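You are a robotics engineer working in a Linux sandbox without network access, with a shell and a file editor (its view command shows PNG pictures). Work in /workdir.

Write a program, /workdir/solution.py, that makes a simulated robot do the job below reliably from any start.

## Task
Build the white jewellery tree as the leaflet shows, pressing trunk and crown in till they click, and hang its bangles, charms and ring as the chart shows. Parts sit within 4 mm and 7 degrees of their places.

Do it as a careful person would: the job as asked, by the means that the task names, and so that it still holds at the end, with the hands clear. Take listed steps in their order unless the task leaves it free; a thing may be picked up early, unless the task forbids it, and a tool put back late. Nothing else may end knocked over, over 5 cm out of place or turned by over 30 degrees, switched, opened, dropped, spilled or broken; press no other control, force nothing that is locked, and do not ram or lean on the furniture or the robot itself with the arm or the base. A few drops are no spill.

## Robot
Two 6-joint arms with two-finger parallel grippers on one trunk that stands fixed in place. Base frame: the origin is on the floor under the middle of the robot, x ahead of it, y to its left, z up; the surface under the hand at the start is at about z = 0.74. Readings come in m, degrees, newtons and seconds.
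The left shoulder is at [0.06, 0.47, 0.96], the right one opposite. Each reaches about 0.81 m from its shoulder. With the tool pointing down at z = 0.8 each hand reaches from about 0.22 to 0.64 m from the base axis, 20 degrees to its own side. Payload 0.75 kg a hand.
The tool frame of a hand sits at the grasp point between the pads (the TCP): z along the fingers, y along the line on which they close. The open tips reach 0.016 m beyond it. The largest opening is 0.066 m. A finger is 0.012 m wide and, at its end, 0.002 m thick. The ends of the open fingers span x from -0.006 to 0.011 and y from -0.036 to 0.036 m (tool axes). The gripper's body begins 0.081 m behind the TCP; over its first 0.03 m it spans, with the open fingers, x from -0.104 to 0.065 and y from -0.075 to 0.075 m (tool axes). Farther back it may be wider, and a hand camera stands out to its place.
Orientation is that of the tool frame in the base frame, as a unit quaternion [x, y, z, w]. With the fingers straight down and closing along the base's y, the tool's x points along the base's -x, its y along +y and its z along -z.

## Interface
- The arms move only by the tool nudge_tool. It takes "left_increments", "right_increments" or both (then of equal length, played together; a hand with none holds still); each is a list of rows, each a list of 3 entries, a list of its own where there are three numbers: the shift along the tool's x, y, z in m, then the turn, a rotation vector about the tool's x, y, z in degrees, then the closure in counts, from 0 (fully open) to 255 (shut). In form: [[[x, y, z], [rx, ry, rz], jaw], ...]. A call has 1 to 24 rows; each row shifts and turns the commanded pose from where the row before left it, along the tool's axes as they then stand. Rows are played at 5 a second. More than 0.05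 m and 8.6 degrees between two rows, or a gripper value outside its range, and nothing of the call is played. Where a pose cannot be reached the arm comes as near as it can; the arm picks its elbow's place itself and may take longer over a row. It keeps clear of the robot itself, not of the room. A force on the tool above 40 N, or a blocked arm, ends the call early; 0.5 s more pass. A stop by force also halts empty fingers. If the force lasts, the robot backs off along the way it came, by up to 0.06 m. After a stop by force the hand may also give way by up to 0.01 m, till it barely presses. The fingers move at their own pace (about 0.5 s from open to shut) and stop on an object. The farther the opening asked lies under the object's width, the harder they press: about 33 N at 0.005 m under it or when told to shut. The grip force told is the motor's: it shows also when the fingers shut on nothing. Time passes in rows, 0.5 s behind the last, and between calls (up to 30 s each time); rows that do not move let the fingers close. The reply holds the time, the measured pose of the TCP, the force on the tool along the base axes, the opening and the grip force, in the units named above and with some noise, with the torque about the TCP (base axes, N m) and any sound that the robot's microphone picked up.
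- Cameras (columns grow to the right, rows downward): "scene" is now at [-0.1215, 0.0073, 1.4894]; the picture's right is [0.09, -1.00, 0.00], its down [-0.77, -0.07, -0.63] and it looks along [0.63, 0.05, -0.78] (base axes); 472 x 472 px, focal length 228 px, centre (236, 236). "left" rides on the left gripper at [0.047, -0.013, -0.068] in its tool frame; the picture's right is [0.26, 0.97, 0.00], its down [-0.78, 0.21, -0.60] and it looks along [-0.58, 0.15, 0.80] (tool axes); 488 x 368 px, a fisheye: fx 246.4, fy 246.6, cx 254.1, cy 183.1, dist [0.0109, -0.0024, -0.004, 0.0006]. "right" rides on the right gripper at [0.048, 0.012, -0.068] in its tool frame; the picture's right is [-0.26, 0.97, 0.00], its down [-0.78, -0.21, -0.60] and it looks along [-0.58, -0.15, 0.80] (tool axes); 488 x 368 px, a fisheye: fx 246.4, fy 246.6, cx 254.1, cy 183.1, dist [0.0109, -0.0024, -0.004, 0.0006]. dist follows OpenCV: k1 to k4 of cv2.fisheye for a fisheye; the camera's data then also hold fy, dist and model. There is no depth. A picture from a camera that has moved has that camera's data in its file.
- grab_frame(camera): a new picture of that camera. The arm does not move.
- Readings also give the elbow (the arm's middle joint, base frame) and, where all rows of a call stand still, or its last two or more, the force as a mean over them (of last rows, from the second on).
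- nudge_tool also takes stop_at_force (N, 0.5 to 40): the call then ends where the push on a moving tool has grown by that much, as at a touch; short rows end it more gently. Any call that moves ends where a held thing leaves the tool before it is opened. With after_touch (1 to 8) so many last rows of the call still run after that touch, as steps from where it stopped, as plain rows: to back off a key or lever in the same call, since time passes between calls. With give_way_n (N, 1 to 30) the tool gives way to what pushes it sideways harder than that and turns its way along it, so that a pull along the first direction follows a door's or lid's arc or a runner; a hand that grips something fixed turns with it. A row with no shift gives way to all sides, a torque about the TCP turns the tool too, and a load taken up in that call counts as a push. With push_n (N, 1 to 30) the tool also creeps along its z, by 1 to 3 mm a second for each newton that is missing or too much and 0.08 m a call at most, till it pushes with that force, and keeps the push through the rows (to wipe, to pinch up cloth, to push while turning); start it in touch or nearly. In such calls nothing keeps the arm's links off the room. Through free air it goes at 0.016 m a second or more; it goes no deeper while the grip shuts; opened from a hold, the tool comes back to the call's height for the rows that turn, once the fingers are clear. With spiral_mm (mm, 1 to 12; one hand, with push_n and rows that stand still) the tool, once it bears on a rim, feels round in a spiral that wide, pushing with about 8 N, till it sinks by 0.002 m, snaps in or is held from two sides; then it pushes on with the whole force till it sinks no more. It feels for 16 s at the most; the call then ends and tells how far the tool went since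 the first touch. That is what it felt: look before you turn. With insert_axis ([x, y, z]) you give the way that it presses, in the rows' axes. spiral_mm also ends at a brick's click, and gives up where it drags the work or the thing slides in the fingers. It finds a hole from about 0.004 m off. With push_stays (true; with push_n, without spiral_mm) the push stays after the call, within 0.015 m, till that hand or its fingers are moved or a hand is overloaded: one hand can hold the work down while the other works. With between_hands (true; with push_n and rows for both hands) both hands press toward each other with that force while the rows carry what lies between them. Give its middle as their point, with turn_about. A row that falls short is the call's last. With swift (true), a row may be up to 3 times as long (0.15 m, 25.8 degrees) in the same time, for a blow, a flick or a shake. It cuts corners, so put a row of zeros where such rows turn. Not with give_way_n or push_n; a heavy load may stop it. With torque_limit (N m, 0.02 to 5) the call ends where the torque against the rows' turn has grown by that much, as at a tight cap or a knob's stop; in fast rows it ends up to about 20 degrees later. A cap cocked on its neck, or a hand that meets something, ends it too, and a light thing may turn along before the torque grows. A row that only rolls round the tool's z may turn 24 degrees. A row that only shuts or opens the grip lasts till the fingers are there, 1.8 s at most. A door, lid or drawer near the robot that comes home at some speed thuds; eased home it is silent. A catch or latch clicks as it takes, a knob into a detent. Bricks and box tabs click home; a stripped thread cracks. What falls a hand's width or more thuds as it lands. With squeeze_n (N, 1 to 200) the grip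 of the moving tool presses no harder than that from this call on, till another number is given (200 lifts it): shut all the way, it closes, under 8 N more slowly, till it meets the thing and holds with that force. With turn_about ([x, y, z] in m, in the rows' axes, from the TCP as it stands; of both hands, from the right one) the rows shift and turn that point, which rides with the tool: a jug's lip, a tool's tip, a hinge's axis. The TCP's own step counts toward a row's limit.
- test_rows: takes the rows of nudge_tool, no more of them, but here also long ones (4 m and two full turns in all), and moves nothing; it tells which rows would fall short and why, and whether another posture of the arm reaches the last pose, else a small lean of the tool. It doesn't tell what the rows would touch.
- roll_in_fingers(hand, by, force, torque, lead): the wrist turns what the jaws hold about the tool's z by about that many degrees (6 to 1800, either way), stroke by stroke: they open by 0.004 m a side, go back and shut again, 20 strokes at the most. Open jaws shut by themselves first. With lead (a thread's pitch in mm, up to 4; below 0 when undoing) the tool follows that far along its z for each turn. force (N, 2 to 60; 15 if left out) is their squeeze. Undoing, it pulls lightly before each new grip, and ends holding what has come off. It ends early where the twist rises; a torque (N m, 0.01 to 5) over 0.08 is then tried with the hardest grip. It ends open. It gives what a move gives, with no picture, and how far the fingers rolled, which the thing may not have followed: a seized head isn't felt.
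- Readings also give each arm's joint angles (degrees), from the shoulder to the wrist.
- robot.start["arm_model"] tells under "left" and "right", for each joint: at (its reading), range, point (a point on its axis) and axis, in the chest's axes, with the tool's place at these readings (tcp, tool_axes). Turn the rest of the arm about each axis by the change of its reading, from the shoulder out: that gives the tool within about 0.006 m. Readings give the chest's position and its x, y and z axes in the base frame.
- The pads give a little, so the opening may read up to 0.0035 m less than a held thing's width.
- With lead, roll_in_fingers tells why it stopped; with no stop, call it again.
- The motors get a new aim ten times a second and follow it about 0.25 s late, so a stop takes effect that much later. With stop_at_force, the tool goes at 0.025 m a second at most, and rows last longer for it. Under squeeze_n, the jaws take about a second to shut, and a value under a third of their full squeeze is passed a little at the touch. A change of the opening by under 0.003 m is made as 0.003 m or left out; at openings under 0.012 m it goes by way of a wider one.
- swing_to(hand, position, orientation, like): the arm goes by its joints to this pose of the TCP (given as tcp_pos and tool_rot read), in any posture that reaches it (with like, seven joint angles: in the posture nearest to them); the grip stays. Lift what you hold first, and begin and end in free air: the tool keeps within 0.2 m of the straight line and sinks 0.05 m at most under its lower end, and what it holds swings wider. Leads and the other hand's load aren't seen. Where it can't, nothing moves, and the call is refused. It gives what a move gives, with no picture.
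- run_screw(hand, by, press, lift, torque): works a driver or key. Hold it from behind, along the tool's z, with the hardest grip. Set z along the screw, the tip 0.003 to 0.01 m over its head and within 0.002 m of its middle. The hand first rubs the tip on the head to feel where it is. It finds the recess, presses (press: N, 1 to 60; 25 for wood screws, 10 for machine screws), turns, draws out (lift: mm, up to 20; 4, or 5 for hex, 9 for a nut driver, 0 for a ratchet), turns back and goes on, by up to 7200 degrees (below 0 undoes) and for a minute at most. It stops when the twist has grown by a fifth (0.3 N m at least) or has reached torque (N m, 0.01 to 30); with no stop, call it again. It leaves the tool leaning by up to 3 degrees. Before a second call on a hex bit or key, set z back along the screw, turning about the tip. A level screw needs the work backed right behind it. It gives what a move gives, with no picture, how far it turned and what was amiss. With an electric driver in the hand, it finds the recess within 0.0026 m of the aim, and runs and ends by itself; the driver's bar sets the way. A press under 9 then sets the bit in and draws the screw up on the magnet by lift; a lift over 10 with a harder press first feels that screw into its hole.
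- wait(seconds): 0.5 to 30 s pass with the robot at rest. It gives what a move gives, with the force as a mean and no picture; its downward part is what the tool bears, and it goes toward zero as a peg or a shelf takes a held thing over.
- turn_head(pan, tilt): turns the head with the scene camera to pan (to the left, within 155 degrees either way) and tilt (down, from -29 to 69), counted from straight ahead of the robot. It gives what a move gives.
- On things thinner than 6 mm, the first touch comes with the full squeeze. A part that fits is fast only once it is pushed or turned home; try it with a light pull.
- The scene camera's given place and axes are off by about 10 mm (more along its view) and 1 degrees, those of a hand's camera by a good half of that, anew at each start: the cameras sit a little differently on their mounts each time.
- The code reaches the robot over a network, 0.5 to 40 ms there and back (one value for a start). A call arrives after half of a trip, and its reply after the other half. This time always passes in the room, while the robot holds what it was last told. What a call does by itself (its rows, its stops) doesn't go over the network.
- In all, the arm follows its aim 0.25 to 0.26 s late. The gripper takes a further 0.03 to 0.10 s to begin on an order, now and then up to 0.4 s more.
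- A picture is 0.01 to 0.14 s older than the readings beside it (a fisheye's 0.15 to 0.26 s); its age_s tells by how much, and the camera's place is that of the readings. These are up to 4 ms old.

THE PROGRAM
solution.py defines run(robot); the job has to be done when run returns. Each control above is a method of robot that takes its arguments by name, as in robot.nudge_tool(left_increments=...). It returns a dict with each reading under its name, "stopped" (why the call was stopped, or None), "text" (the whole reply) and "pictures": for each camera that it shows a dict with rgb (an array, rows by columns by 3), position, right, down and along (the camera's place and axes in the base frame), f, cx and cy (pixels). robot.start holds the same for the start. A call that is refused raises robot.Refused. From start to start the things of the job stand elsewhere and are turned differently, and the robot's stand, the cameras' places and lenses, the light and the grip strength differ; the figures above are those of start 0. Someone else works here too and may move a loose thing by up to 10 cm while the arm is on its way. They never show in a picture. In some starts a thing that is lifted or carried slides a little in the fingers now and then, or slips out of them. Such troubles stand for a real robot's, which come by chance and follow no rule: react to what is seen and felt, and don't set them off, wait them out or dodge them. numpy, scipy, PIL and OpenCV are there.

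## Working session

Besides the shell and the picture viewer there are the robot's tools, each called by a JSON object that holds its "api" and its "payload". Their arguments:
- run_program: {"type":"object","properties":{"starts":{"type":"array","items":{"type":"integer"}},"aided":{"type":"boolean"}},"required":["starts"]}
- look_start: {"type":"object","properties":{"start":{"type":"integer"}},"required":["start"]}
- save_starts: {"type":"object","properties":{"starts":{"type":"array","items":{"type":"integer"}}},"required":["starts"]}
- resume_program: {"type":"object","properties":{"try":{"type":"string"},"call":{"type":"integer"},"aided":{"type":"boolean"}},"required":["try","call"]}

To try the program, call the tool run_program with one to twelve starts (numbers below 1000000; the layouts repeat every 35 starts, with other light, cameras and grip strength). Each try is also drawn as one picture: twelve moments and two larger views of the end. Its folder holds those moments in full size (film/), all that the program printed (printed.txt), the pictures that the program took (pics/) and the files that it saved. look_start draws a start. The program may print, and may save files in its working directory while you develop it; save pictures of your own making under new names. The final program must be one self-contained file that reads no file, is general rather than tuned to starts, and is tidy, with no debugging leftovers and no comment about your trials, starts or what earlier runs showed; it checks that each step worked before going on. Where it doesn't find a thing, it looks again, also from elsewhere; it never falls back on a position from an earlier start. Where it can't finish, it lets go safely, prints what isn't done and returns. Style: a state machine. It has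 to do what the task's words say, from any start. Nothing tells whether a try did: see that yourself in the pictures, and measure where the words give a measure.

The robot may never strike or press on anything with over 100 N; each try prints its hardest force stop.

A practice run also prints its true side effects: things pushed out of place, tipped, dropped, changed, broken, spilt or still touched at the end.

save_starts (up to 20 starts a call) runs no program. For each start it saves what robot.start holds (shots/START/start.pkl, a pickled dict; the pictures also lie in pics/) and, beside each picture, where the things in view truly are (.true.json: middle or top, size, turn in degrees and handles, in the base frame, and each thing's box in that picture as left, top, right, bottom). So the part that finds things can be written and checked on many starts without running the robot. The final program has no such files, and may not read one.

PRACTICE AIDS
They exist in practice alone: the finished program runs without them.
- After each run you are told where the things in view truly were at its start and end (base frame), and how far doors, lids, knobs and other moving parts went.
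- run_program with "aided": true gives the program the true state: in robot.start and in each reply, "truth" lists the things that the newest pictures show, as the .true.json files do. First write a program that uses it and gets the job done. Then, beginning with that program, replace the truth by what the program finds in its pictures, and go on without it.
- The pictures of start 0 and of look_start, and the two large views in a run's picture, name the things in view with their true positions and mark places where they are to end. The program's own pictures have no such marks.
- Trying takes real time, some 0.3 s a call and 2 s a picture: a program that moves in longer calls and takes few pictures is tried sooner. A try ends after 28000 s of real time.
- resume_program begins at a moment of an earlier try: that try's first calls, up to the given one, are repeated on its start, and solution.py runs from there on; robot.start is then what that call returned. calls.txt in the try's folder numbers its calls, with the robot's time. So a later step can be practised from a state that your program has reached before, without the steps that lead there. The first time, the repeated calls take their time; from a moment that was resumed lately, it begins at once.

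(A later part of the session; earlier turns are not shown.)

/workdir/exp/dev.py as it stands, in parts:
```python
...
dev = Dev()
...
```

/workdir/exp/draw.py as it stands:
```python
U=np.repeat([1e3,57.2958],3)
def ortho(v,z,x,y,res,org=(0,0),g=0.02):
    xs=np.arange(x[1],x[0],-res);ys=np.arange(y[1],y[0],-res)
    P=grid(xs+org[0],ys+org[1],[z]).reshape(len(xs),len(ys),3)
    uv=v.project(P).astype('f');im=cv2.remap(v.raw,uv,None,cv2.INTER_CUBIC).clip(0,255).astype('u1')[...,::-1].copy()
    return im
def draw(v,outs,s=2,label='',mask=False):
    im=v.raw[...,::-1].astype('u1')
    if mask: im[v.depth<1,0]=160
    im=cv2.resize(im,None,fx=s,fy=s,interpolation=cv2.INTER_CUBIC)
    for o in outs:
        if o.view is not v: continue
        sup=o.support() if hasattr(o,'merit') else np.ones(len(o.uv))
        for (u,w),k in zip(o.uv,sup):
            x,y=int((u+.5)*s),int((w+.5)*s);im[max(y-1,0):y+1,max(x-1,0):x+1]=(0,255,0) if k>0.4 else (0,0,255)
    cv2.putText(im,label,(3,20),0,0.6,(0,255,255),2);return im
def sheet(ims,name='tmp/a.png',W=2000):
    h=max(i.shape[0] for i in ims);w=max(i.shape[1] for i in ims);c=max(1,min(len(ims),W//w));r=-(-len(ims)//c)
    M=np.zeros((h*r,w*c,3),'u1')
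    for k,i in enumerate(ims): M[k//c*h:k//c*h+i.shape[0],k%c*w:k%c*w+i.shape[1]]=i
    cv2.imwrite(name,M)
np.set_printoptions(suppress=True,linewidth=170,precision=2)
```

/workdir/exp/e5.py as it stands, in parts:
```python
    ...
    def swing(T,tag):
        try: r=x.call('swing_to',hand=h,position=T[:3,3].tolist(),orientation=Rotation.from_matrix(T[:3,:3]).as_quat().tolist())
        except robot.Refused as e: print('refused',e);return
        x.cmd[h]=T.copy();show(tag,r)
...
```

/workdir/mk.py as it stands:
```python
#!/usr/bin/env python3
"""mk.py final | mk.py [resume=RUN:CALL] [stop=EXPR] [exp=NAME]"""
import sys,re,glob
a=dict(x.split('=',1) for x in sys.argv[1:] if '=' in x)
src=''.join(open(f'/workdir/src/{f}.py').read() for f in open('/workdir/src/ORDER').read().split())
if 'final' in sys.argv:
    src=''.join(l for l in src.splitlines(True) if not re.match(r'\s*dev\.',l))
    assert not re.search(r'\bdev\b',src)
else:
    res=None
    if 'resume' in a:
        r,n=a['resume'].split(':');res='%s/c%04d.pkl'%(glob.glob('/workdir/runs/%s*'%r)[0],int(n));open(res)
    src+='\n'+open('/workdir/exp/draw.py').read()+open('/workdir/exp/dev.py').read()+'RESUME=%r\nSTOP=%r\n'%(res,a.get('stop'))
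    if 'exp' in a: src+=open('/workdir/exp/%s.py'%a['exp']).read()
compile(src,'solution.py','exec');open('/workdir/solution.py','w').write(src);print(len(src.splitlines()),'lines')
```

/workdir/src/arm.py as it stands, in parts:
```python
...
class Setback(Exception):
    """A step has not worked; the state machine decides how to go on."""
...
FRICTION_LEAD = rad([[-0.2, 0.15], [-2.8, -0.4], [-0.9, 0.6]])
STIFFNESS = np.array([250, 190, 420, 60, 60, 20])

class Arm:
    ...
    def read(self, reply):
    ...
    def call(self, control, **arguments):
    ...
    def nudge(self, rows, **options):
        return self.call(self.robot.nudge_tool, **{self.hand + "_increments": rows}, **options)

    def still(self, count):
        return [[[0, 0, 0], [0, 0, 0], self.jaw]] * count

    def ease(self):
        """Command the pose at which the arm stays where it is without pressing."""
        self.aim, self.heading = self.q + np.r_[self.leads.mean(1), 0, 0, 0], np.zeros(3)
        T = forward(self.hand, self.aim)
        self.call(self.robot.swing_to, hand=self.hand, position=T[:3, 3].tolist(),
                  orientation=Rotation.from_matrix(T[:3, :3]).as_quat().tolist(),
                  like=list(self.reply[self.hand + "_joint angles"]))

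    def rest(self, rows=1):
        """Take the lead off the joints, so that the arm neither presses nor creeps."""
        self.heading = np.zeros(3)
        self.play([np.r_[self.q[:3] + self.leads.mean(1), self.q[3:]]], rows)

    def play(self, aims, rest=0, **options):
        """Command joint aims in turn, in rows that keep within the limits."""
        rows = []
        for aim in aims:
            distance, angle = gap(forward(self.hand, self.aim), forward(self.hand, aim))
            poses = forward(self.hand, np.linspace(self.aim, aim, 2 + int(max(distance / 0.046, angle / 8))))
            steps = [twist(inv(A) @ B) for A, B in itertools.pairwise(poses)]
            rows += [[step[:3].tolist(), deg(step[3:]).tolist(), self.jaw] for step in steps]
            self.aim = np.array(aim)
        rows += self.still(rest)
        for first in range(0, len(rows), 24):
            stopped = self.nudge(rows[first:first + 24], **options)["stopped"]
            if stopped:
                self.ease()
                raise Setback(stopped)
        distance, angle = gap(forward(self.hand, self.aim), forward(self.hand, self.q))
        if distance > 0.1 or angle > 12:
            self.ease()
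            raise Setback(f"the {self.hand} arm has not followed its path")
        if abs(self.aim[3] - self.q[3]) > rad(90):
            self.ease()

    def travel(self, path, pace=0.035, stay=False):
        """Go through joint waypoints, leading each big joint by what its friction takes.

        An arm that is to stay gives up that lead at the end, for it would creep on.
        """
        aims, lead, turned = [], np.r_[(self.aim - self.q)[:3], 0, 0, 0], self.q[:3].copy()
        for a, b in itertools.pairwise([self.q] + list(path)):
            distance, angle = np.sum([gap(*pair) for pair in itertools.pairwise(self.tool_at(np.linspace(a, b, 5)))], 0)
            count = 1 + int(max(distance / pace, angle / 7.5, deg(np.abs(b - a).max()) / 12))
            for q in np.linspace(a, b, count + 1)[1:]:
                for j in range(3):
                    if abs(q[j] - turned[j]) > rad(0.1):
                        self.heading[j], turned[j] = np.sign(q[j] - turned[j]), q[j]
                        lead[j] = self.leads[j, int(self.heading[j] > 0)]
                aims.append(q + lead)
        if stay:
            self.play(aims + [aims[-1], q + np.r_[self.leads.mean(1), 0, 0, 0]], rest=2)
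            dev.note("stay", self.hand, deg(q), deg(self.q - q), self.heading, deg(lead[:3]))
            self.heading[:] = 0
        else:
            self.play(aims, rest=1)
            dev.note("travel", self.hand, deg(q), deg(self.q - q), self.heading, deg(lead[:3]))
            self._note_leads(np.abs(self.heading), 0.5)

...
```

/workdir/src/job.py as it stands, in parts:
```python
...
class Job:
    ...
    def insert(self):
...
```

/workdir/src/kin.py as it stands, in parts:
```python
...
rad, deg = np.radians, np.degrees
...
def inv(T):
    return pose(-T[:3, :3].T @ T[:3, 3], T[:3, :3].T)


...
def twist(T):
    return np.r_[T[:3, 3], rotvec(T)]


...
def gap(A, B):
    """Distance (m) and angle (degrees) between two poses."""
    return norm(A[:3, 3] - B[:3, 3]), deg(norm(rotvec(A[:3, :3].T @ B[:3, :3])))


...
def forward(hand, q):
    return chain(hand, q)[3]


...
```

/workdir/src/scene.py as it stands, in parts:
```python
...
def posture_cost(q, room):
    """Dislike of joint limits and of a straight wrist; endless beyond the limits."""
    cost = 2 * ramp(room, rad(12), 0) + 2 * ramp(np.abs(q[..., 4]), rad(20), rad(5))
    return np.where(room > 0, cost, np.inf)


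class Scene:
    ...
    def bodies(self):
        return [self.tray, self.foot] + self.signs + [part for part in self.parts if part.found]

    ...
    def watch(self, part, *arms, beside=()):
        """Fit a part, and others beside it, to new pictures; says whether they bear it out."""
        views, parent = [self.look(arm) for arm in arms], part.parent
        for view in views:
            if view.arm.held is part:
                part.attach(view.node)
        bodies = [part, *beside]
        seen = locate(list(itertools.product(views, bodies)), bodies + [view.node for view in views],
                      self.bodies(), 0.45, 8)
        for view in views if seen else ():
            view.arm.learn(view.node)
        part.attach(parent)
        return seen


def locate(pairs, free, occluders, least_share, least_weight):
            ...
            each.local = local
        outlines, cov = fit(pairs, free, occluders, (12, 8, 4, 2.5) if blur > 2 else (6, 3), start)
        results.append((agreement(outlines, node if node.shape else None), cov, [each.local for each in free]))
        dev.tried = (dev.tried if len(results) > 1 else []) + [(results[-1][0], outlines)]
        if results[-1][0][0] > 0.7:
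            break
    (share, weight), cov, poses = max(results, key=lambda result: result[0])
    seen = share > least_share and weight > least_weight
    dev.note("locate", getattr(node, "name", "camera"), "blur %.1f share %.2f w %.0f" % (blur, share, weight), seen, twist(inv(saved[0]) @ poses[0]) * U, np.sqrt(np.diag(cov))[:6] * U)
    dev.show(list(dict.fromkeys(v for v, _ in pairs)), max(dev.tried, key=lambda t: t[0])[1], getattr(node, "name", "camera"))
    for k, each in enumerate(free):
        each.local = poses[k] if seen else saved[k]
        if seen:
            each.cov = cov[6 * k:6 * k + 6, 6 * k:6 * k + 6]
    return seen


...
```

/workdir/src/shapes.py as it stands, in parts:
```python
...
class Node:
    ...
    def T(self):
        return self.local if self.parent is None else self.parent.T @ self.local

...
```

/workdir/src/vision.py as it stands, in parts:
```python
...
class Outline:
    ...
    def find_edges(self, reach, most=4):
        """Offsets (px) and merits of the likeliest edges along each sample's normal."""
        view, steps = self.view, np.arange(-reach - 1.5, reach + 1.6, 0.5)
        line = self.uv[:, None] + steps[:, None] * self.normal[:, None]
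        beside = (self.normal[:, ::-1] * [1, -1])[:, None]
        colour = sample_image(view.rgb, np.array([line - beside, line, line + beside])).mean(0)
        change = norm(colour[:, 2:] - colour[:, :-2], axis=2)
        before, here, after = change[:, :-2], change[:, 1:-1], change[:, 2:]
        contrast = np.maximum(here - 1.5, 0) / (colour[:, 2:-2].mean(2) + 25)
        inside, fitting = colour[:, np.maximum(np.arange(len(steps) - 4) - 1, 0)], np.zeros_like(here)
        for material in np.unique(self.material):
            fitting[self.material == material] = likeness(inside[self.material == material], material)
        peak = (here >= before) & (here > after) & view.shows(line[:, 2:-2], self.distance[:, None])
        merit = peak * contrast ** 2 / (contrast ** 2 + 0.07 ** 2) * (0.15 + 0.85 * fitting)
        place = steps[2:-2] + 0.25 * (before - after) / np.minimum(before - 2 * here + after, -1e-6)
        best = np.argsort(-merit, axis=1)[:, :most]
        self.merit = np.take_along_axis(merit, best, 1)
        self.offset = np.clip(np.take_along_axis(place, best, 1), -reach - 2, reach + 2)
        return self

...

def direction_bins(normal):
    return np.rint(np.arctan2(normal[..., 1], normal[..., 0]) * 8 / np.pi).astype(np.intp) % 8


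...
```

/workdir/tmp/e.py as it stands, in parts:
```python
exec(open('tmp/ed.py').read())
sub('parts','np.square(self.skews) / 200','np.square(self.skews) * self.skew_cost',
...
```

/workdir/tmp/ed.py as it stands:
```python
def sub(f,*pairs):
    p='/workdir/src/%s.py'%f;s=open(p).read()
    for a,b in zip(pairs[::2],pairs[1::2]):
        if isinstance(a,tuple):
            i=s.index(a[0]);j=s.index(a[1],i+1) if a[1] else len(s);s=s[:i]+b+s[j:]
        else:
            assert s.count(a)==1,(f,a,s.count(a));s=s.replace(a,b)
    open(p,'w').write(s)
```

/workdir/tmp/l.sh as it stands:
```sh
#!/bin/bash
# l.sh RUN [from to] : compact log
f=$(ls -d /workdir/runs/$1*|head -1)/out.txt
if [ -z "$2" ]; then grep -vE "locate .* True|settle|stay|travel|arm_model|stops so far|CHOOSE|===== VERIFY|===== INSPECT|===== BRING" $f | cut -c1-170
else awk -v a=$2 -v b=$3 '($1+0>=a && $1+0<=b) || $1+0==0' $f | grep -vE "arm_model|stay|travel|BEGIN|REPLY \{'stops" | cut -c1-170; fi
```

```bash
cd /workdir && cat > tmp/t.py <<'E'
exec(open('tmp/ed.py').read())
sub('arm',
("    def ease(self):","    def rest("),'''    def swing(self, aim):
        T, self.aim = forward(self.hand, aim), np.array(aim)
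        return self.call(self.robot.swing_to, hand=self.hand, position=T[:3, 3].tolist(),
                         orientation=Rotation.from_matrix(T[:3, :3]).as_quat().tolist(),
                         like=np.insert(deg(aim), 2, 0).tolist())

    def ease(self):
        """Command the pose at which the arm stays where it is without pressing."""
        self.heading = np.zeros(3)
        self.swing(self.q + np.r_[self.leads.mean(1), 0, 0, 0])

''',
("    def play(","    def travel("),'''    def play(self, aims, rest=0):
        """Command joint aims in turn: by rows, but by swings where the wrist passes through straight."""
        rows, skipped = [], 0
        for k, aim in enumerate(aims):
            if abs(aim[4]) < STRAIGHT_WRIST and skipped < 3 and k < len(aims) - 1:
                skipped += 1
            elif skipped or aim[4] * self.aim[4] < 0:
                self._send(rows)
                self._check(self.swing(aim))
                rows, skipped = [], 0
            else:
                distance, angle = gap(forward(self.hand, self.aim), forward(self.hand, aim))
                poses = forward(self.hand, np.linspace(self.aim, aim, 2 + int(max(distance / 0.046, angle / 8))))
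                steps = [twist(inv(A) @ B) for A, B in itertools.pairwise(poses)]
                rows += [[step[:3].tolist(), deg(step[3:]).tolist(), self.jaw] for step in steps]
                self.aim = np.array(aim)
        self._send(rows + self.still(rest))
        distance, angle = gap(forward(self.hand, self.aim), forward(self.hand, self.q))
        if distance > 0.1 or angle > 12 or abs(self.aim[3] - self.q[3]) > rad(90):
            self.ease()
            raise Setback(f"the {self.hand} arm has not followed its path")

    def _send(self, rows):
        for first in range(0, len(rows), 24):
            self._check(self.nudge(rows[first:first + 24]))

    def _check(self, reply):
        if reply["stopped"] or "out of reach" in reply["text"]:
            self.ease()
            raise Setback(reply["stopped"] or f"the {self.hand} arm has fallen short")

''',
"STIFFNESS = np","STRAIGHT_WRIST = rad(6)\nSTIFFNESS = np")
sub('scene',"    return np.where(room > 0, cost, np.inf)","    return np.where((room > 0) & (np.abs(q[..., 4]) > 1.5 * STRAIGHT_WRIST), cost, np.inf)",
"self.bodies(), 0.45, 8)","self.bodies(), 0.3, 8)",
'"blur %.1f share %.2f w %.0f" % (blur, share, weight)','"blur %.1f share %.2f w %.0f fill %.2f" % (blur, share, weight, filling(max(dev.tried, key=lambda t: t[0])[1], node if node.shape else None))')
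sub('vision',"        best = np.argsort(-merit, axis=1)[:, :most]\n","        best, self.filled = np.argsort(-merit, axis=1)[:, :most], fitting[:, fitting.shape[1] // 2]\n",
"def direction_bins(",'''def filling(outlines, body=None):
    """The share of the outlines that have the right colour on their inner side."""
    chosen = [o for o in outlines if body in (None, o.body)]
    return sum(o.weight @ o.filled for o in chosen) / (sum(o.weight.sum() for o in chosen) + 1e-6)


def direction_bins(''')
E
python3 tmp/t.py && ./mk.py
```

```text
2095 lines
```

{"api": "run_program", "payload": {"starts": [6,13,16], "aided": true}}

```text
start 6: the program ran to its end; ended at 400 s after 300 calls; force stops 0; side effects: jt bough medium is still touched; picture: runs/014_start6/film.png
truly, at the start (base frame, m): long bough middle [0.341, 0.331, 0.789], turned 90.0 degrees; purple resin bangle middle [0.575, -0.165, 0.783], turned 0.0 degrees; long bough middle [0.388, 0.331, 0.789], turned 90.0 degrees; teal resin bangle middle [0.575, -0.217, 0.783], turned 0.0 degrees; medium bough middle [0.435, 0.322, 0.789], turned 90.0 degrees; red resin bangle middle [0.575, -0.269, 0.783], turned 0.0 degrees; medium bough middle [0.482, 0.322, 0.789], turned 90.0 degrees; yellow resin bangle middle [0.483, -0.165, 0.783], turned 0.0 degrees; short bough middle [0.528, 0.313, 0.79], turned 90.0 degrees; blue resin bangle middle [0.483, -0.217, 0.783], turned 0.0 degrees; short bough middle [0.575, 0.313, 0.79], turned 90.0 degrees; orange resin bangle middle [0.483, -0.269, 0.783], turned 0.0 degrees; heart hoop charm middle [0.393, -0.25, 0.781], turned 0.0 degrees; square hoop charm middle [0.393, -0.295, 0.781], turned 0.0 degrees; ring spur middle [0.405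, 0.214, 0.781], turned 129.0 degrees; green resin ring middle [0.371, -0.367, 0.745], turned -152.0 degrees
truly, at the end (base frame, m): long bough middle [0.416, -0.03, 0.771], turned -169.0 degrees; purple resin bangle middle [0.575, -0.165, 0.784], turned 0.0 degrees; long bough middle [0.468, 0.146, 0.872], turned 114.0 degrees; teal resin bangle middle [0.575, -0.217, 0.784], turned 0.0 degrees; medium bough middle [0.437, 0.327, 0.831], turned 88.0 degrees; red resin bangle middle [0.575, -0.269, 0.784], turned 0.0 degrees; medium bough middle [0.482, 0.322, 0.789], turned 90.0 degrees; yellow resin bangle middle [0.483, -0.165, 0.784], turned 0.0 degrees; short bough middle [0.527, 0.313, 0.79], turned 90.0 degrees; blue resin bangle middle [0.483, -0.217, 0.784], turned 0.0 degrees; short bough middle [0.575, 0.313, 0.79], turned 90.0 degrees; orange resin bangle middle [0.483, -0.269, 0.784], turned 0.0 degrees; square hoop charm middle [0.393, -0.295, 0.781], turned 0.0 degrees; ring spur middle [0.405, 0.214, 0.781], turned 129.0 degrees; green resin ring middle [0.371, -0.367, 0.745], turned -152.0 degrees; long trunk piece middle [0.51, 0.051, 0.81], turned -90.0 degrees
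Traceback (most recent call last):
  File "solution.py", line 2090, in run
    globals().get('experiment', Job.run)(job)
    ~~~~~~~~~~~~~~~~~~~~~~~~~~~~~~~~~~~~^^^^^
  File "solution.py", line 1764, in run
    self.state = getattr(self, self.state.name.lower())()
                 ~~~~~~~~~~~~~~~~~~~~~~~~~~~~~~~~~~~~~~^^
  File "solution.py", line 1839, in hand_over
    scene.move(giver, joints[0])
    ~~~~~~~~~~^^^^^^^^^^^^^^^^^^
  File "solution.py", line 1445, in move
    raise Setback(f"the {arm.hand} arm has no free way")
<run_path>.Setback: the left arm has no free way

start 13: the program ran to its end; ended at 279 s after 199 calls; force stops 0; side effects: jt bough long is still touched; picture: runs/014_start13/film.png
truly, at the start (base frame, m): long bough middle [0.391, 0.231, 0.789], turned 90.0 degrees; purple resin bangle middle [0.625, -0.265, 0.783], turned 0.0 degrees; long bough middle [0.438, 0.231, 0.789], turned 90.0 degrees; teal resin bangle middle [0.625, -0.317, 0.783], turned 0.0 degrees; medium bough middle [0.485, 0.222, 0.789], turned 90.0 degrees; red resin bangle middle [0.625, -0.369, 0.783], turned 0.0 degrees; medium bough middle [0.532, 0.222, 0.789], turned 90.0 degrees; yellow resin bangle middle [0.533, -0.265, 0.783], turned 0.0 degrees; short bough middle [0.578, 0.213, 0.79], turned 90.0 degrees; blue resin bangle middle [0.533, -0.317, 0.783], turned 0.0 degrees; short bough middle [0.625, 0.213, 0.79], turned 90.0 degrees; orange resin bangle middle [0.533, -0.369, 0.783], turned 0.0 degrees; heart hoop charm middle [0.443, -0.35, 0.781], turned 0.0 degrees; square hoop charm middle [0.443, -0.395, 0.781], turned 0.0 degrees; green resin ring middle [0.632, -0.149, 0.756], turned -97.0 degrees; long trunk piece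 middle [0.39, 0.08, 0.804], turned -90.0 degrees
truly, at the end (base frame, m): long bough middle [0.281, -0.031, 0.912], turned -121.0 degrees; purple resin bangle middle [0.625, -0.265, 0.784], turned 0.0 degrees; long bough middle [0.438, 0.231, 0.789], turned 90.0 degrees; teal resin bangle middle [0.625, -0.317, 0.784], turned 0.0 degrees; medium bough middle [0.485, 0.222, 0.789], turned 90.0 degrees; red resin bangle middle [0.625, -0.369, 0.784], turned 0.0 degrees; medium bough middle [0.532, 0.222, 0.789], turned 90.0 degrees; yellow resin bangle middle [0.533, -0.265, 0.784], turned 0.0 degrees; short bough middle [0.578, 0.213, 0.79], turned 90.0 degrees; blue resin bangle middle [0.533, -0.317, 0.784], turned 0.0 degrees; orange resin bangle middle [0.533, -0.369, 0.784], turned 0.0 degrees; heart hoop charm middle [0.443, -0.35, 0.781], turned 0.0 degrees; square hoop charm middle [0.443, -0.395, 0.781], turned 0.0 degrees; ring spur middle [0.683, 0.151, 0.77], turned 174.0 degrees; green resin ring middle [0.632, -0.149, 0.756], turned -97.0 degrees; long trunk piece middle [0.56, -0.05, 0.81], turned -88.0 degrees
Traceback (most recent call last):
  File "solution.py", line 2090, in run
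    globals().get('experiment', Job.run)(job)
    ~~~~~~~~~~~~~~~~~~~~~~~~~~~~~~~~~~~~^^^^^
  File "solution.py", line 1764, in run
    self.state = getattr(self, self.state.name.lower())()
                 ~~~~~~~~~~~~~~~~~~~~~~~~~~~~~~~~~~~~~~^^
  File "solution.py", line 1824, in inspect
    raise Setback(f"the {part.name} is not seen in the hand")
<run_path>.Setback: the long right bough is not seen in the hand

start 16: the program ran to its end; ended at 420 s after 334 calls; force stops 0; side effects: jt bough medium is still touched; picture: runs/014_start16/film.png
truly, at the start (base frame, m): long bough middle [0.341, 0.281, 0.789], turned 90.0 degrees; purple resin bangle middle [0.575, -0.215, 0.783], turned 0.0 degrees; long bough middle [0.388, 0.281, 0.789], turned 90.0 degrees; teal resin bangle middle [0.575, -0.267, 0.783], turned 0.0 degrees; medium bough middle [0.435, 0.272, 0.789], turned 90.0 degrees; red resin bangle middle [0.575, -0.319, 0.783], turned 0.0 degrees; medium bough middle [0.482, 0.272, 0.789], turned 90.0 degrees; yellow resin bangle middle [0.483, -0.215, 0.783], turned 0.0 degrees; short bough middle [0.528, 0.263, 0.79], turned 90.0 degrees; blue resin bangle middle [0.483, -0.267, 0.783], turned 0.0 degrees; short bough middle [0.575, 0.263, 0.79], turned 90.0 degrees; orange resin bangle middle [0.483, -0.319, 0.783], turned 0.0 degrees; heart hoop charm middle [0.393, -0.3, 0.781], turned 0.0 degrees; square hoop charm middle [0.393, -0.345, 0.781], turned 0.0 degrees; ring spur middle [0.453, 0.151, 0.781], turned 83.0 degrees; green resin ring middle [0.268, -0.11, 0.745], turned 105.0 degrees
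truly, at the end (base frame, m): long bough middle [0.517, -0.089, 0.776], turned -35.0 degrees; purple resin bangle middle [0.575, -0.215, 0.783], turned 0.0 degrees; long bough middle [0.473, 0.098, 0.874], turned 111.0 degrees; teal resin bangle middle [0.575, -0.267, 0.783], turned 0.0 degrees; medium bough middle [0.467, -0.083, 0.96], turned -113.0 degrees; red resin bangle middle [0.575, -0.319, 0.783], turned 0.0 degrees; medium bough middle [0.482, 0.272, 0.789], turned 90.0 degrees; yellow resin bangle middle [0.483, -0.215, 0.783], turned 0.0 degrees; short bough middle [0.528, 0.263, 0.79], turned 90.0 degrees; blue resin bangle middle [0.483, -0.267, 0.783], turned 0.0 degrees; orange resin bangle middle [0.483, -0.319, 0.783], turned 0.0 degrees; heart hoop charm middle [0.393, -0.3, 0.781], turned 0.0 degrees; square hoop charm middle [0.393, -0.345, 0.781], turned 0.0 degrees; ring spur middle [0.453, 0.151, 0.781], turned 83.0 degrees; green resin ring middle [0.268, -0.11, 0.745], turned 105.0 degrees; long trunk piece middle [0.51, 0.0, 0.81], turned -93.0 degrees
Traceback (most recent call last):
  File "solution.py", line 2090, in run
    globals().get('experiment', Job.run)(job)
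    ~~~~~~~~~~~~~~~~~~~~~~~~~~~~~~~~~~~~^^^^^
  File "solution.py", line 1764, in run
    self.state = getattr(self, self.state.name.lower())()
                 ~~~~~~~~~~~~~~~~~~~~~~~~~~~~~~~~~~~~~~^^
  File "solution.py", line 1877, in insert
    raise Setback(f"the {part.name} does not go home")
<run_path>.Setback: the medium right bough does not go home
```

```bash
cd /workdir; tmp/l.sh 014_start16 | grep -v "^  File\|^    " | tail -n +8 | head -110
```

```text
  47   81.5 ===== PICK long trunk wall 68 cpu 5
  56   96.3 grip left 0.0199 0.022 32.6 [ 0.34 -1.01 35.11]
  59   99.4 place cost 0.7767883947178192
  60  102.7 ===== INSERT long trunk wall 91 cpu 7
  62  102.7 locate camera blur 0.9 share 0.64 w 20 fill 0.92 False [ 0.03 -0.02 -0.01 -0.01 -0.01 -0.02] [1.15 1.23 1.32 0.2  0.13 0.16]
  62  102.7 at [-2.19  1.92 22.66]
  68  106.6 locate camera blur 0.9 share 0.64 w 20 fill 0.91 False [ 0.03 -0.05 -0.04 -0.01 -0.01 -0.03] [1.15 1.23 1.32 0.2  0.13 0.16]
  68  106.6 at [ 0.1  -0.3  20.44]
  72  110.3 pushed 1.2 [-0.97  1.49 11.61] [-10.0, 6.6, 3.0] 0.0199
  73  111.3 pushed 1.9 [-1.33  1.61  3.91] [-2.4, 1.0, 2.5] 0.0199
  74  112.2 pushed 5.9 [-0.69  0.09  0.53] [-0.2, 2.4, 11.1] 0.0199
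  75  113.1 REPLY {'heard': 'snap'}
  75  113.1 pushed 9.9 [-0.85  0.45 -0.36] [-4.3, 3.3, 14.7] 0.0199
  81  118.2 locate camera blur 0.9 share 0.64 w 20 fill 0.91 False [ 0.02 -0.09 -0.06 -0.   -0.01 -0.03] [1.15 1.24 1.32 0.2  0.13 0.16]
  81  118.2 VERIFY long trunk True [ 0.1  -0.53 -0.7 ] [ 0.09 -0.62 -0.7   0.37 -0.04 -3.18]
  81  118.2 ===== PICK medium trunk wall 116 cpu 8
  87  127.5 grip left 0.0187 0.02052 33.1 [ 0.08 -1.3  64.75]
  90  130.6 place cost 0.8623662912385397
  93  145.1 ===== INSERT medium trunk wall 148 cpu 14
  95  145.1 at [-0.21  1.31 21.5 ]
  99  147.1 at [ 0.1   0.61 20.02]
 102  150.0 pushed 1.2 [-1.03  1.1   5.59] [-4.4, 2.5, 1.7] 0.0187
 103  150.9 pushed 5.2 [-0.31  0.29  0.44] [3.5, -1.8, 10.1] 0.0187
 104  151.8 REPLY {'heard': 'snap'}
 104  151.8 pushed 9.2 [-0.3  -0.35 -0.41] [-4.4, 5.1, 16.0] 0.0187
 110  156.9 VERIFY medium trunk True [ 0.1   0.13 -0.34] [ 0.06  0.13 -0.34 -0.01 -0.15 -0.29]
 110  156.9 ===== PICK short trunk wall 169 cpu 15
 119  175.1 grip left 0.0172 0.019 32.9 [ 0.08 -1.3  49.75]
 122  178.1 place cost 0.7183819153769261
 126  188.5 ===== INSERT short trunk wall 201 cpu 17
 128  188.5 at [ 0.51  1.19 24.44]
 132  190.5 at [-0.82  0.09 19.63]
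 137  195.2 pushed 1.2 [ 0.33  0.83 12.44] [-11.3, 8.2, 0.0] 0.0172
 138  196.2 pushed 1.9 [-0.1   1.56  2.28] [3.0, -2.1, 3.2] 0.0172
 139  197.1 pushed 5.9 [-0.16  0.04 -0.05] [3.5, -2.1, 13.7] 0.0172
 140  198.0 REPLY {'heard': 'snap'}
 140  198.0 pushed 9.9 [ 0.2  -0.34 -0.8 ] [5.3, -1.3, 16.7] 0.0172
 146  203.1 VERIFY short trunk True [ 0.13 -0.07 -0.26] [ 0.04 -0.01 -0.26 -0.24 -0.39 -0.36]
 146  203.1 ===== PICK crown wall 228 cpu 18
 155  218.0 grip right 0.0062 0.007 33.3 [ 0.58  1.16 59.25]
 158  221.0 place cost 0.9361996809955699
 162  233.8 ===== INSERT crown wall 259 cpu 21
 163  233.8 locate camera blur 1.6 share 0.57 w 11 fill 0.83 False [ 0.14  0.08  0.08 -0.02  0.01  0.01] [0.58 0.57 0.53 0.18 0.16 0.16]
 164  233.8 at [-0.85 -1.79 25.16]
 167  235.9 locate camera blur 0.7 share 0.65 w 18 fill 0.88 False [ 0.18  0.03  0.14 -0.05 -0.01  0.02] [0.45 0.4  0.38 0.15 0.16 0.15]
 168  235.9 at [ 0.13  0.44 21.49]
 171  238.8 pushed 1.2 [-0.53 -0.9  12.89] [-0.8, -0.7, 7.4] 0.0062
 172  239.7 pushed 1.9 [ 0.19  0.73 12.63] [6.1, 3.8, 14.2] 0.0062
 173  240.6 pushed 2.5999999999999996 [ 0.33  1.13 12.53] [6.9, 4.6, 15.7] 0.0062
 176  241.7 pushed 3.3 [ 0.05 -0.02 12.6 ] [3.0, 1.0, 13.0] 0.0062
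 179  242.8 pushed 4.0 [ 0.46  0.7  12.56] [6.7, 3.3, 15.1] 0.0062
 182  243.9 pushed 4 [-1.44 -1.89  0.85] [2.7, 1.6, 7.0] 0.0062
 183  244.8 REPLY {'heard': 'snap'}
 183  244.8 pushed 8 [-0.6  -0.33 -0.7 ] [6.3, 3.6, 18.7] 0.0062
 189  250.3 VERIFY crown True [-0.34  0.23 -0.28] [-0.42  0.22 -0.28  0.02 -0.34  3.91]
 189  250.3 ===== PICK long right bough wall 297 cpu 22
 195  260.3 grip left 0.0066 0.0072 33.3 [-0.65 25.03 28.59]
 198  263.4 place cost inf
 198  263.4 ===== HAND_OVER long right bough wall 312 cpu 23
 198  263.4 pass 14.007831028129626 [[  63.83   40.17   68.14  -27.76   38.13 -146.05]
 [  28.79   27.43   90.13 -130.37  -57.07   32.31]]
 208  283.9 grip right 0.0055 0.0062 32.8 [ 0.13 73.23 29.8 ]
 212  288.0 place cost 5.24819872731003
 214  294.3 ===== INSERT long right bough wall 344 cpu 24
 216  294.3 at [-2.2  -0.83 23.1 ]
 220  296.6 at [ 0.16 -0.12 17.92]
 226  302.5 pushed 1.2 [-1.2  -1.13  8.79] [-6.6, -3.0, 2.3] 0.0055
 227  303.4 pushed 1.9 [ 1.55 -3.3   2.27] [3.6, 0.6, 5.7] 0.0055
 228  304.3 pushed 3.4 [  2.01  -7.34 -10.51] [-3.6, -4.5, 3.5] 0.0055
 234  309.4 locate long right bough blur 10.2 share 0.23 w 142 fill 0.58 False [ 2.28  0.12  1.04  7.3  -3.8  -6.51] [0.29 0.34 0.29 0.16 0.37 0.13]
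 234  309.4 VERIFY long right bough False [ 0. -0. -0.] [ 0.  0. -0. -0. -0. -0.]
 234  309.4 ===== PICK long left bough wall 368 cpu 26
 242  324.1 grip left 0.0062 0.0072 33.1 [-0.27 26.81 28.97]
 245  327.1 place cost 2.8712640568717966
 250  342.8 ===== INSERT long left bough wall 400 cpu 27
 252  342.8 at [ 0.66  0.85 19.21]
 255  343.9 at [ 0.75 -0.65 19.64]
 259  347.7 pushed 1.2 [ 1.05  0.93 12.05] [3.1, -1.9, 12.7] 0.0062
 260  348.6 pushed 1.9 [ 1.27  2.12 10.84] [-0.8, 2.4, 11.2] 0.0062
 261  349.5 pushed 2.5999999999999996 [ 1.71  2.29 10.71] [-0.8, 2.7, 11.9] 0.0062
 264  350.6 pushed 3.3 [ 2.5   3.99 10.03] [-10.5, 13.4, 7.9] 0.0062
 267  351.7 pushed 4.0 [3.88 3.87 7.77] [-7.6, 10.9, 7.2] 0.0062
 268  352.6 pushed 5.5 [3.79 3.92 7.44] [5.0, -1.8, 17.6] 0.0062
 269  353.5 pushed 7.0 [3.68 4.04 7.36] [0.0, 2.3, 14.6] 0.0062
 270  354.4 pushed 8.5 [2.67 5.1  5.67] [-2.7, 6.0, 15.8] 0.0062
 271  355.4 pushed 10.0 [2.7  5.41 4.57] [3.3, 0.2, 21.9] 0.0066
 272  356.3 pushed 11.5 [2.77 6.02 3.87] [-4.2, 6.7, 17.3] 0.0066
 273  357.2 pushed 13.0 [2.87 5.88 3.79] [-2.5, 5.1, 22.2] 0.0066
 274  358.1 pushed 14.5 [2.85 5.8  3.71] [-1.9, 4.2, 22.4] 0.0066
 275  359.0 pushed 16.0 [2.75 5.67 3.35] [-4.5, 8.7, 21.1] 0.0066
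 276  359.9 pushed 17.5 [2.04 5.81 1.99] [-3.1, 6.5, 23.0] 0.0066
 277  360.8 pushed 19.0 [2.6  5.48 1.96] [2.8, -0.7, 27.9] 0.0066
 278  361.8 pushed 20.5 [  0.92  10.85 -18.18] [5.9, 0.5, 14.3] 0.0031
 284  366.8 VERIFY long left bough True [-0.32 -0.79  7.5 ] [-0.48  0.69  7.43 -6.12  0.68  0.69]
 284  366.8 ===== PICK medium right bough wall 455 cpu 28
 290  377.2 grip left 0.0051 0.0062 33.1 [-0.33 54.63 29.69]
 293  380.2 place cost inf
 293  380.2 ===== HAND_OVER medium right bough wall 471 cpu 30
 293  380.2 pass 12.15272105321823 [[ 54.     3.   118.01  -4.1   33.52 -98.53]
 [ 54.78  43.41  66.49  54.41  53.07 129.88]]
 304  395.3 grip right 0.0062 0.0072 33.2 [ 1.23 20.39 28.8 ]
 308  399.4 place cost 2.662198890796558
 310  409.1 ===== INSERT medium right bough wall 500 cpu 31
 312  409.1 at [-0.89  1.78 20.57]
 315  410.3 at [ 1.03 -0.62 19.14]
 318  413.2 pushed 1.2 [ 0.31 -0.44 11.05] [-0.8, 1.6, 8.9] 0.0062
 319  414.1 pushed 1.9 [ 0.52 -0.66 11.08] [-0.4, 3.8, 11.6] 0.0062
 320  415.0 pushed 2.5999999999999996 [ 0.42 -0.62 11.08] [-6.3, -6.0, 10.5] 0.0062
 323  416.1 pushed 3.3 [ 0.2   0.29 11.82] [-9.2, -14.9, 7.8] 0.0062
 326  417.2 pushed 4.0 [-0.08 -0.49 11.55] [-0.8, 1.4, 12.1] 0.0062
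```

View /workdir/runs/014_start16/film.png

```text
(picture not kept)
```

```bash
cd /workdir && cat tmp/z.py; cat tmp/sh.py; ls runs/014_start16 | grep "^v0[23]" | grep -v camera | tr '\n' ' '; python3 tmp/sh.py 014_start16 0.8 "v0220_long*" "v0255_long*" "v0315_med*"
```

```text
import sys,glob,cv2,numpy as np
# z.py RUN n:x,y,half ...   zoomed raw crops
d=glob.glob('runs/%s*'%sys.argv[1])[0];ims=[]
for a in sys.argv[2:]:
    n,*r=a.split(':');im=np.load(glob.glob(d+'/p*_%04d_*.npy'%int(n))[0])[...,::-1]
    if r:
        x,y,h=eval(r[0]);im=cv2.resize(cv2.getRectSubPix(im,(2*h,2*h),(x,y)),(480,480),interpolation=cv2.INTER_CUBIC)
    else: im=cv2.resize(im,(640,480),interpolation=cv2.INTER_CUBIC)
    cv2.putText(im,n,(3,20),0,.6,(0,255,255),2);ims.append(im)
w=max(i.shape[1] for i in ims);c=min(len(ims),1950//w);M=np.zeros((480*-(-len(ims)//c),w*c,3),'u1')
for k,i in enumerate(ims): M[k//c*480:k//c*480+480,k%c*w:k%c*w+i.shape[1]]=i
cv2.imwrite('tmp/a.png',M)
import sys,glob,cv2,numpy as np
# sh.py RUN scale pattern-or-range...
d=sys.argv[1];d='tmp/dev' if d=='dev' else glob.glob('runs/%s*'%d)[0];s=float(sys.argv[2]);F=[]
for p in sys.argv[3:]:
    A=sorted(glob.glob(d+'/v*.jpg'))
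    if p[0].isdigit():
        lo,hi=(p.split('-')*2)[:2];F+=[f for f in A if int(lo)<=int(f.split('/')[-1][1:5])<=int(hi)]
    else: F+=[f for f in A if p in f.split('/')[-1]]
ims=[]
for f in F:
    im=cv2.imread(f)
    for k in range(0,im.shape[1]-100,976): ims.append(cv2.resize(im[:,k:k+976],None,fx=s,fy=s,interpolation=cv2.INTER_AREA))
h=max(i.shape[0] for i in ims);w=max(i.shape[1] for i in ims);c=max(1,min(len(ims),2000//w));r=-(-len(ims)//c)
M=np.zeros((h*r,w*c,3),'u1')
for k,i in enumerate(ims): M[k//c*h:k//c*h+i.shape[0],k%c*w:k%c*w+i.shape[1]]=i
cv2.imwrite('tmp/a.png',M);print(len(ims),M.shape)
v0201_long_right_bough.jpg v0204_long_right_bough.jpg v0206_long_right_bough.jpg v0212_long_right_bough.jpg v0216_long_right_bough.jpg v0220_long_right_bough.jpg v0234_long_right_bough.jpg v0238_long_left_bough.jpg v0240_long_left_bough.jpg v0245_long_left_bough.jpg v0252_long_left_bough.jpg v0255_long_left_bough.jpg v0263_long_left_bough.jpg v0266_long_left_bough.jpg v0284_long_left_bough.jpg v0286_medium_right_bough.jpg v0288_medium_right_bough.jpg v0293_medium_right_bough.jpg v0295_medium_right_bough.jpg v0299_medium_right_bough.jpg v0301_medium_right_bough.jpg v0308_medium_right_bough.jpg v0312_medium_right_bough.jpg v0315_medium_right_bough.jpg v0322_medium_right_bough.jpg v0325_medium_right_bough.jpg v0328_medium_right_bough.jpg v0331_medium_right_bough.jpg v0334_medium_right_bough.jpg Traceback (most recent call last):
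  File "/workdir/tmp/sh.py", line 13, in <module>
    h=max(i.shape[0] for i in ims);w=max(i.shape[1] for i in ims);c=max(1,min(len(ims),2000//w));r=-(-len(ims)//c)
ValueError: max() iterable argument is empty
```

View /workdir/tmp/a.png

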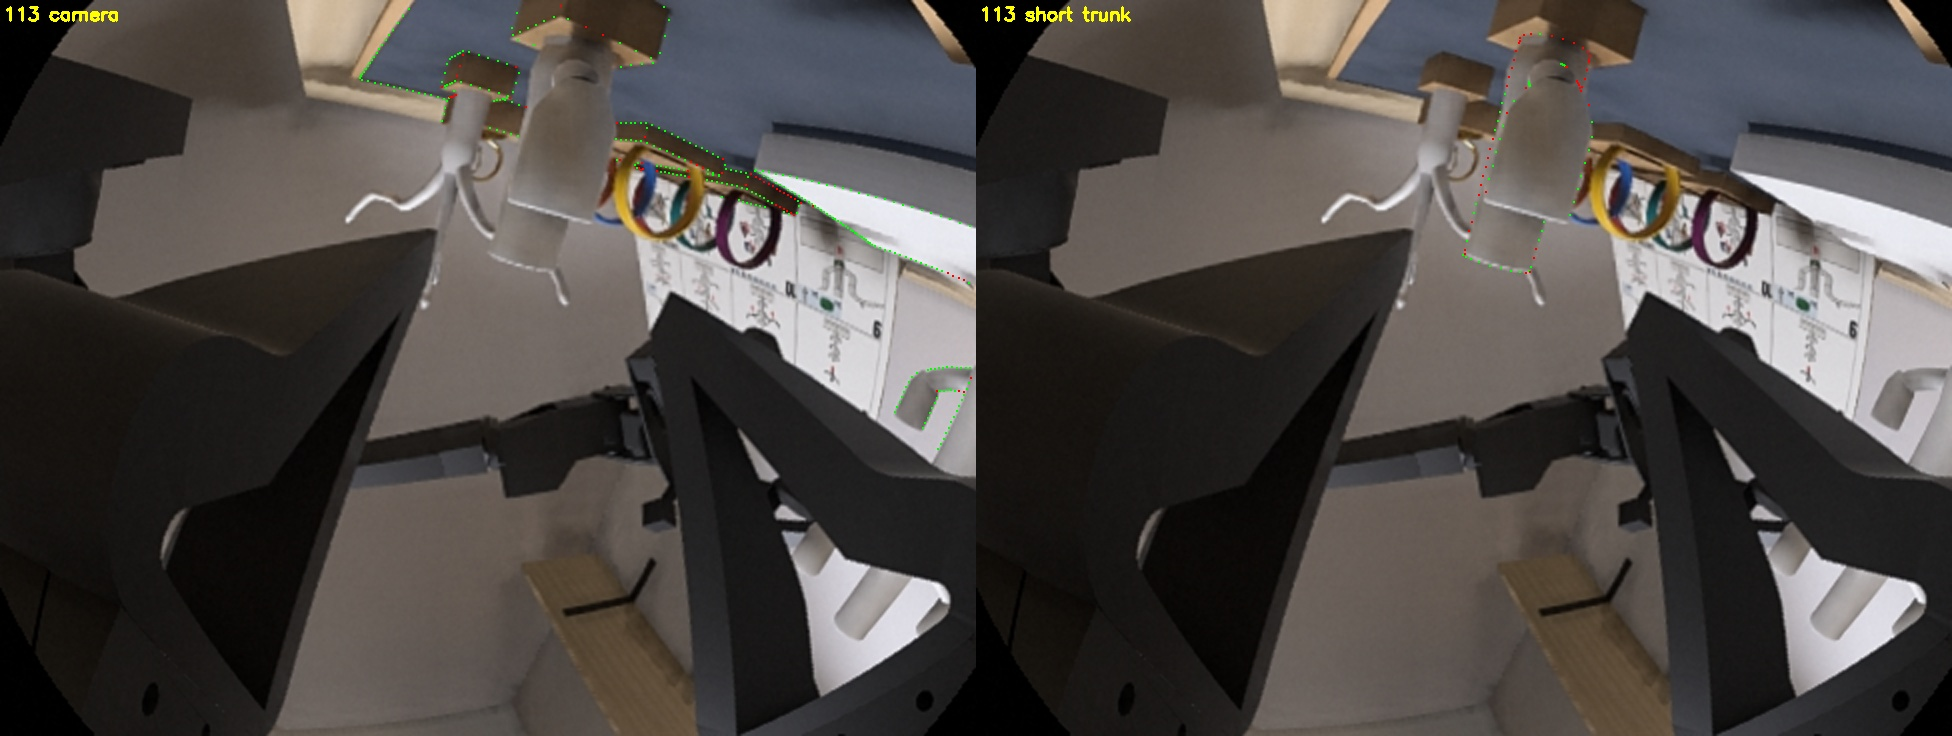

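```bash
cd /workdir && python3 tmp/sh.py 014_start16 1 v0220_long v0255_long
```

```text
4 (1472, 1952, 3)
```

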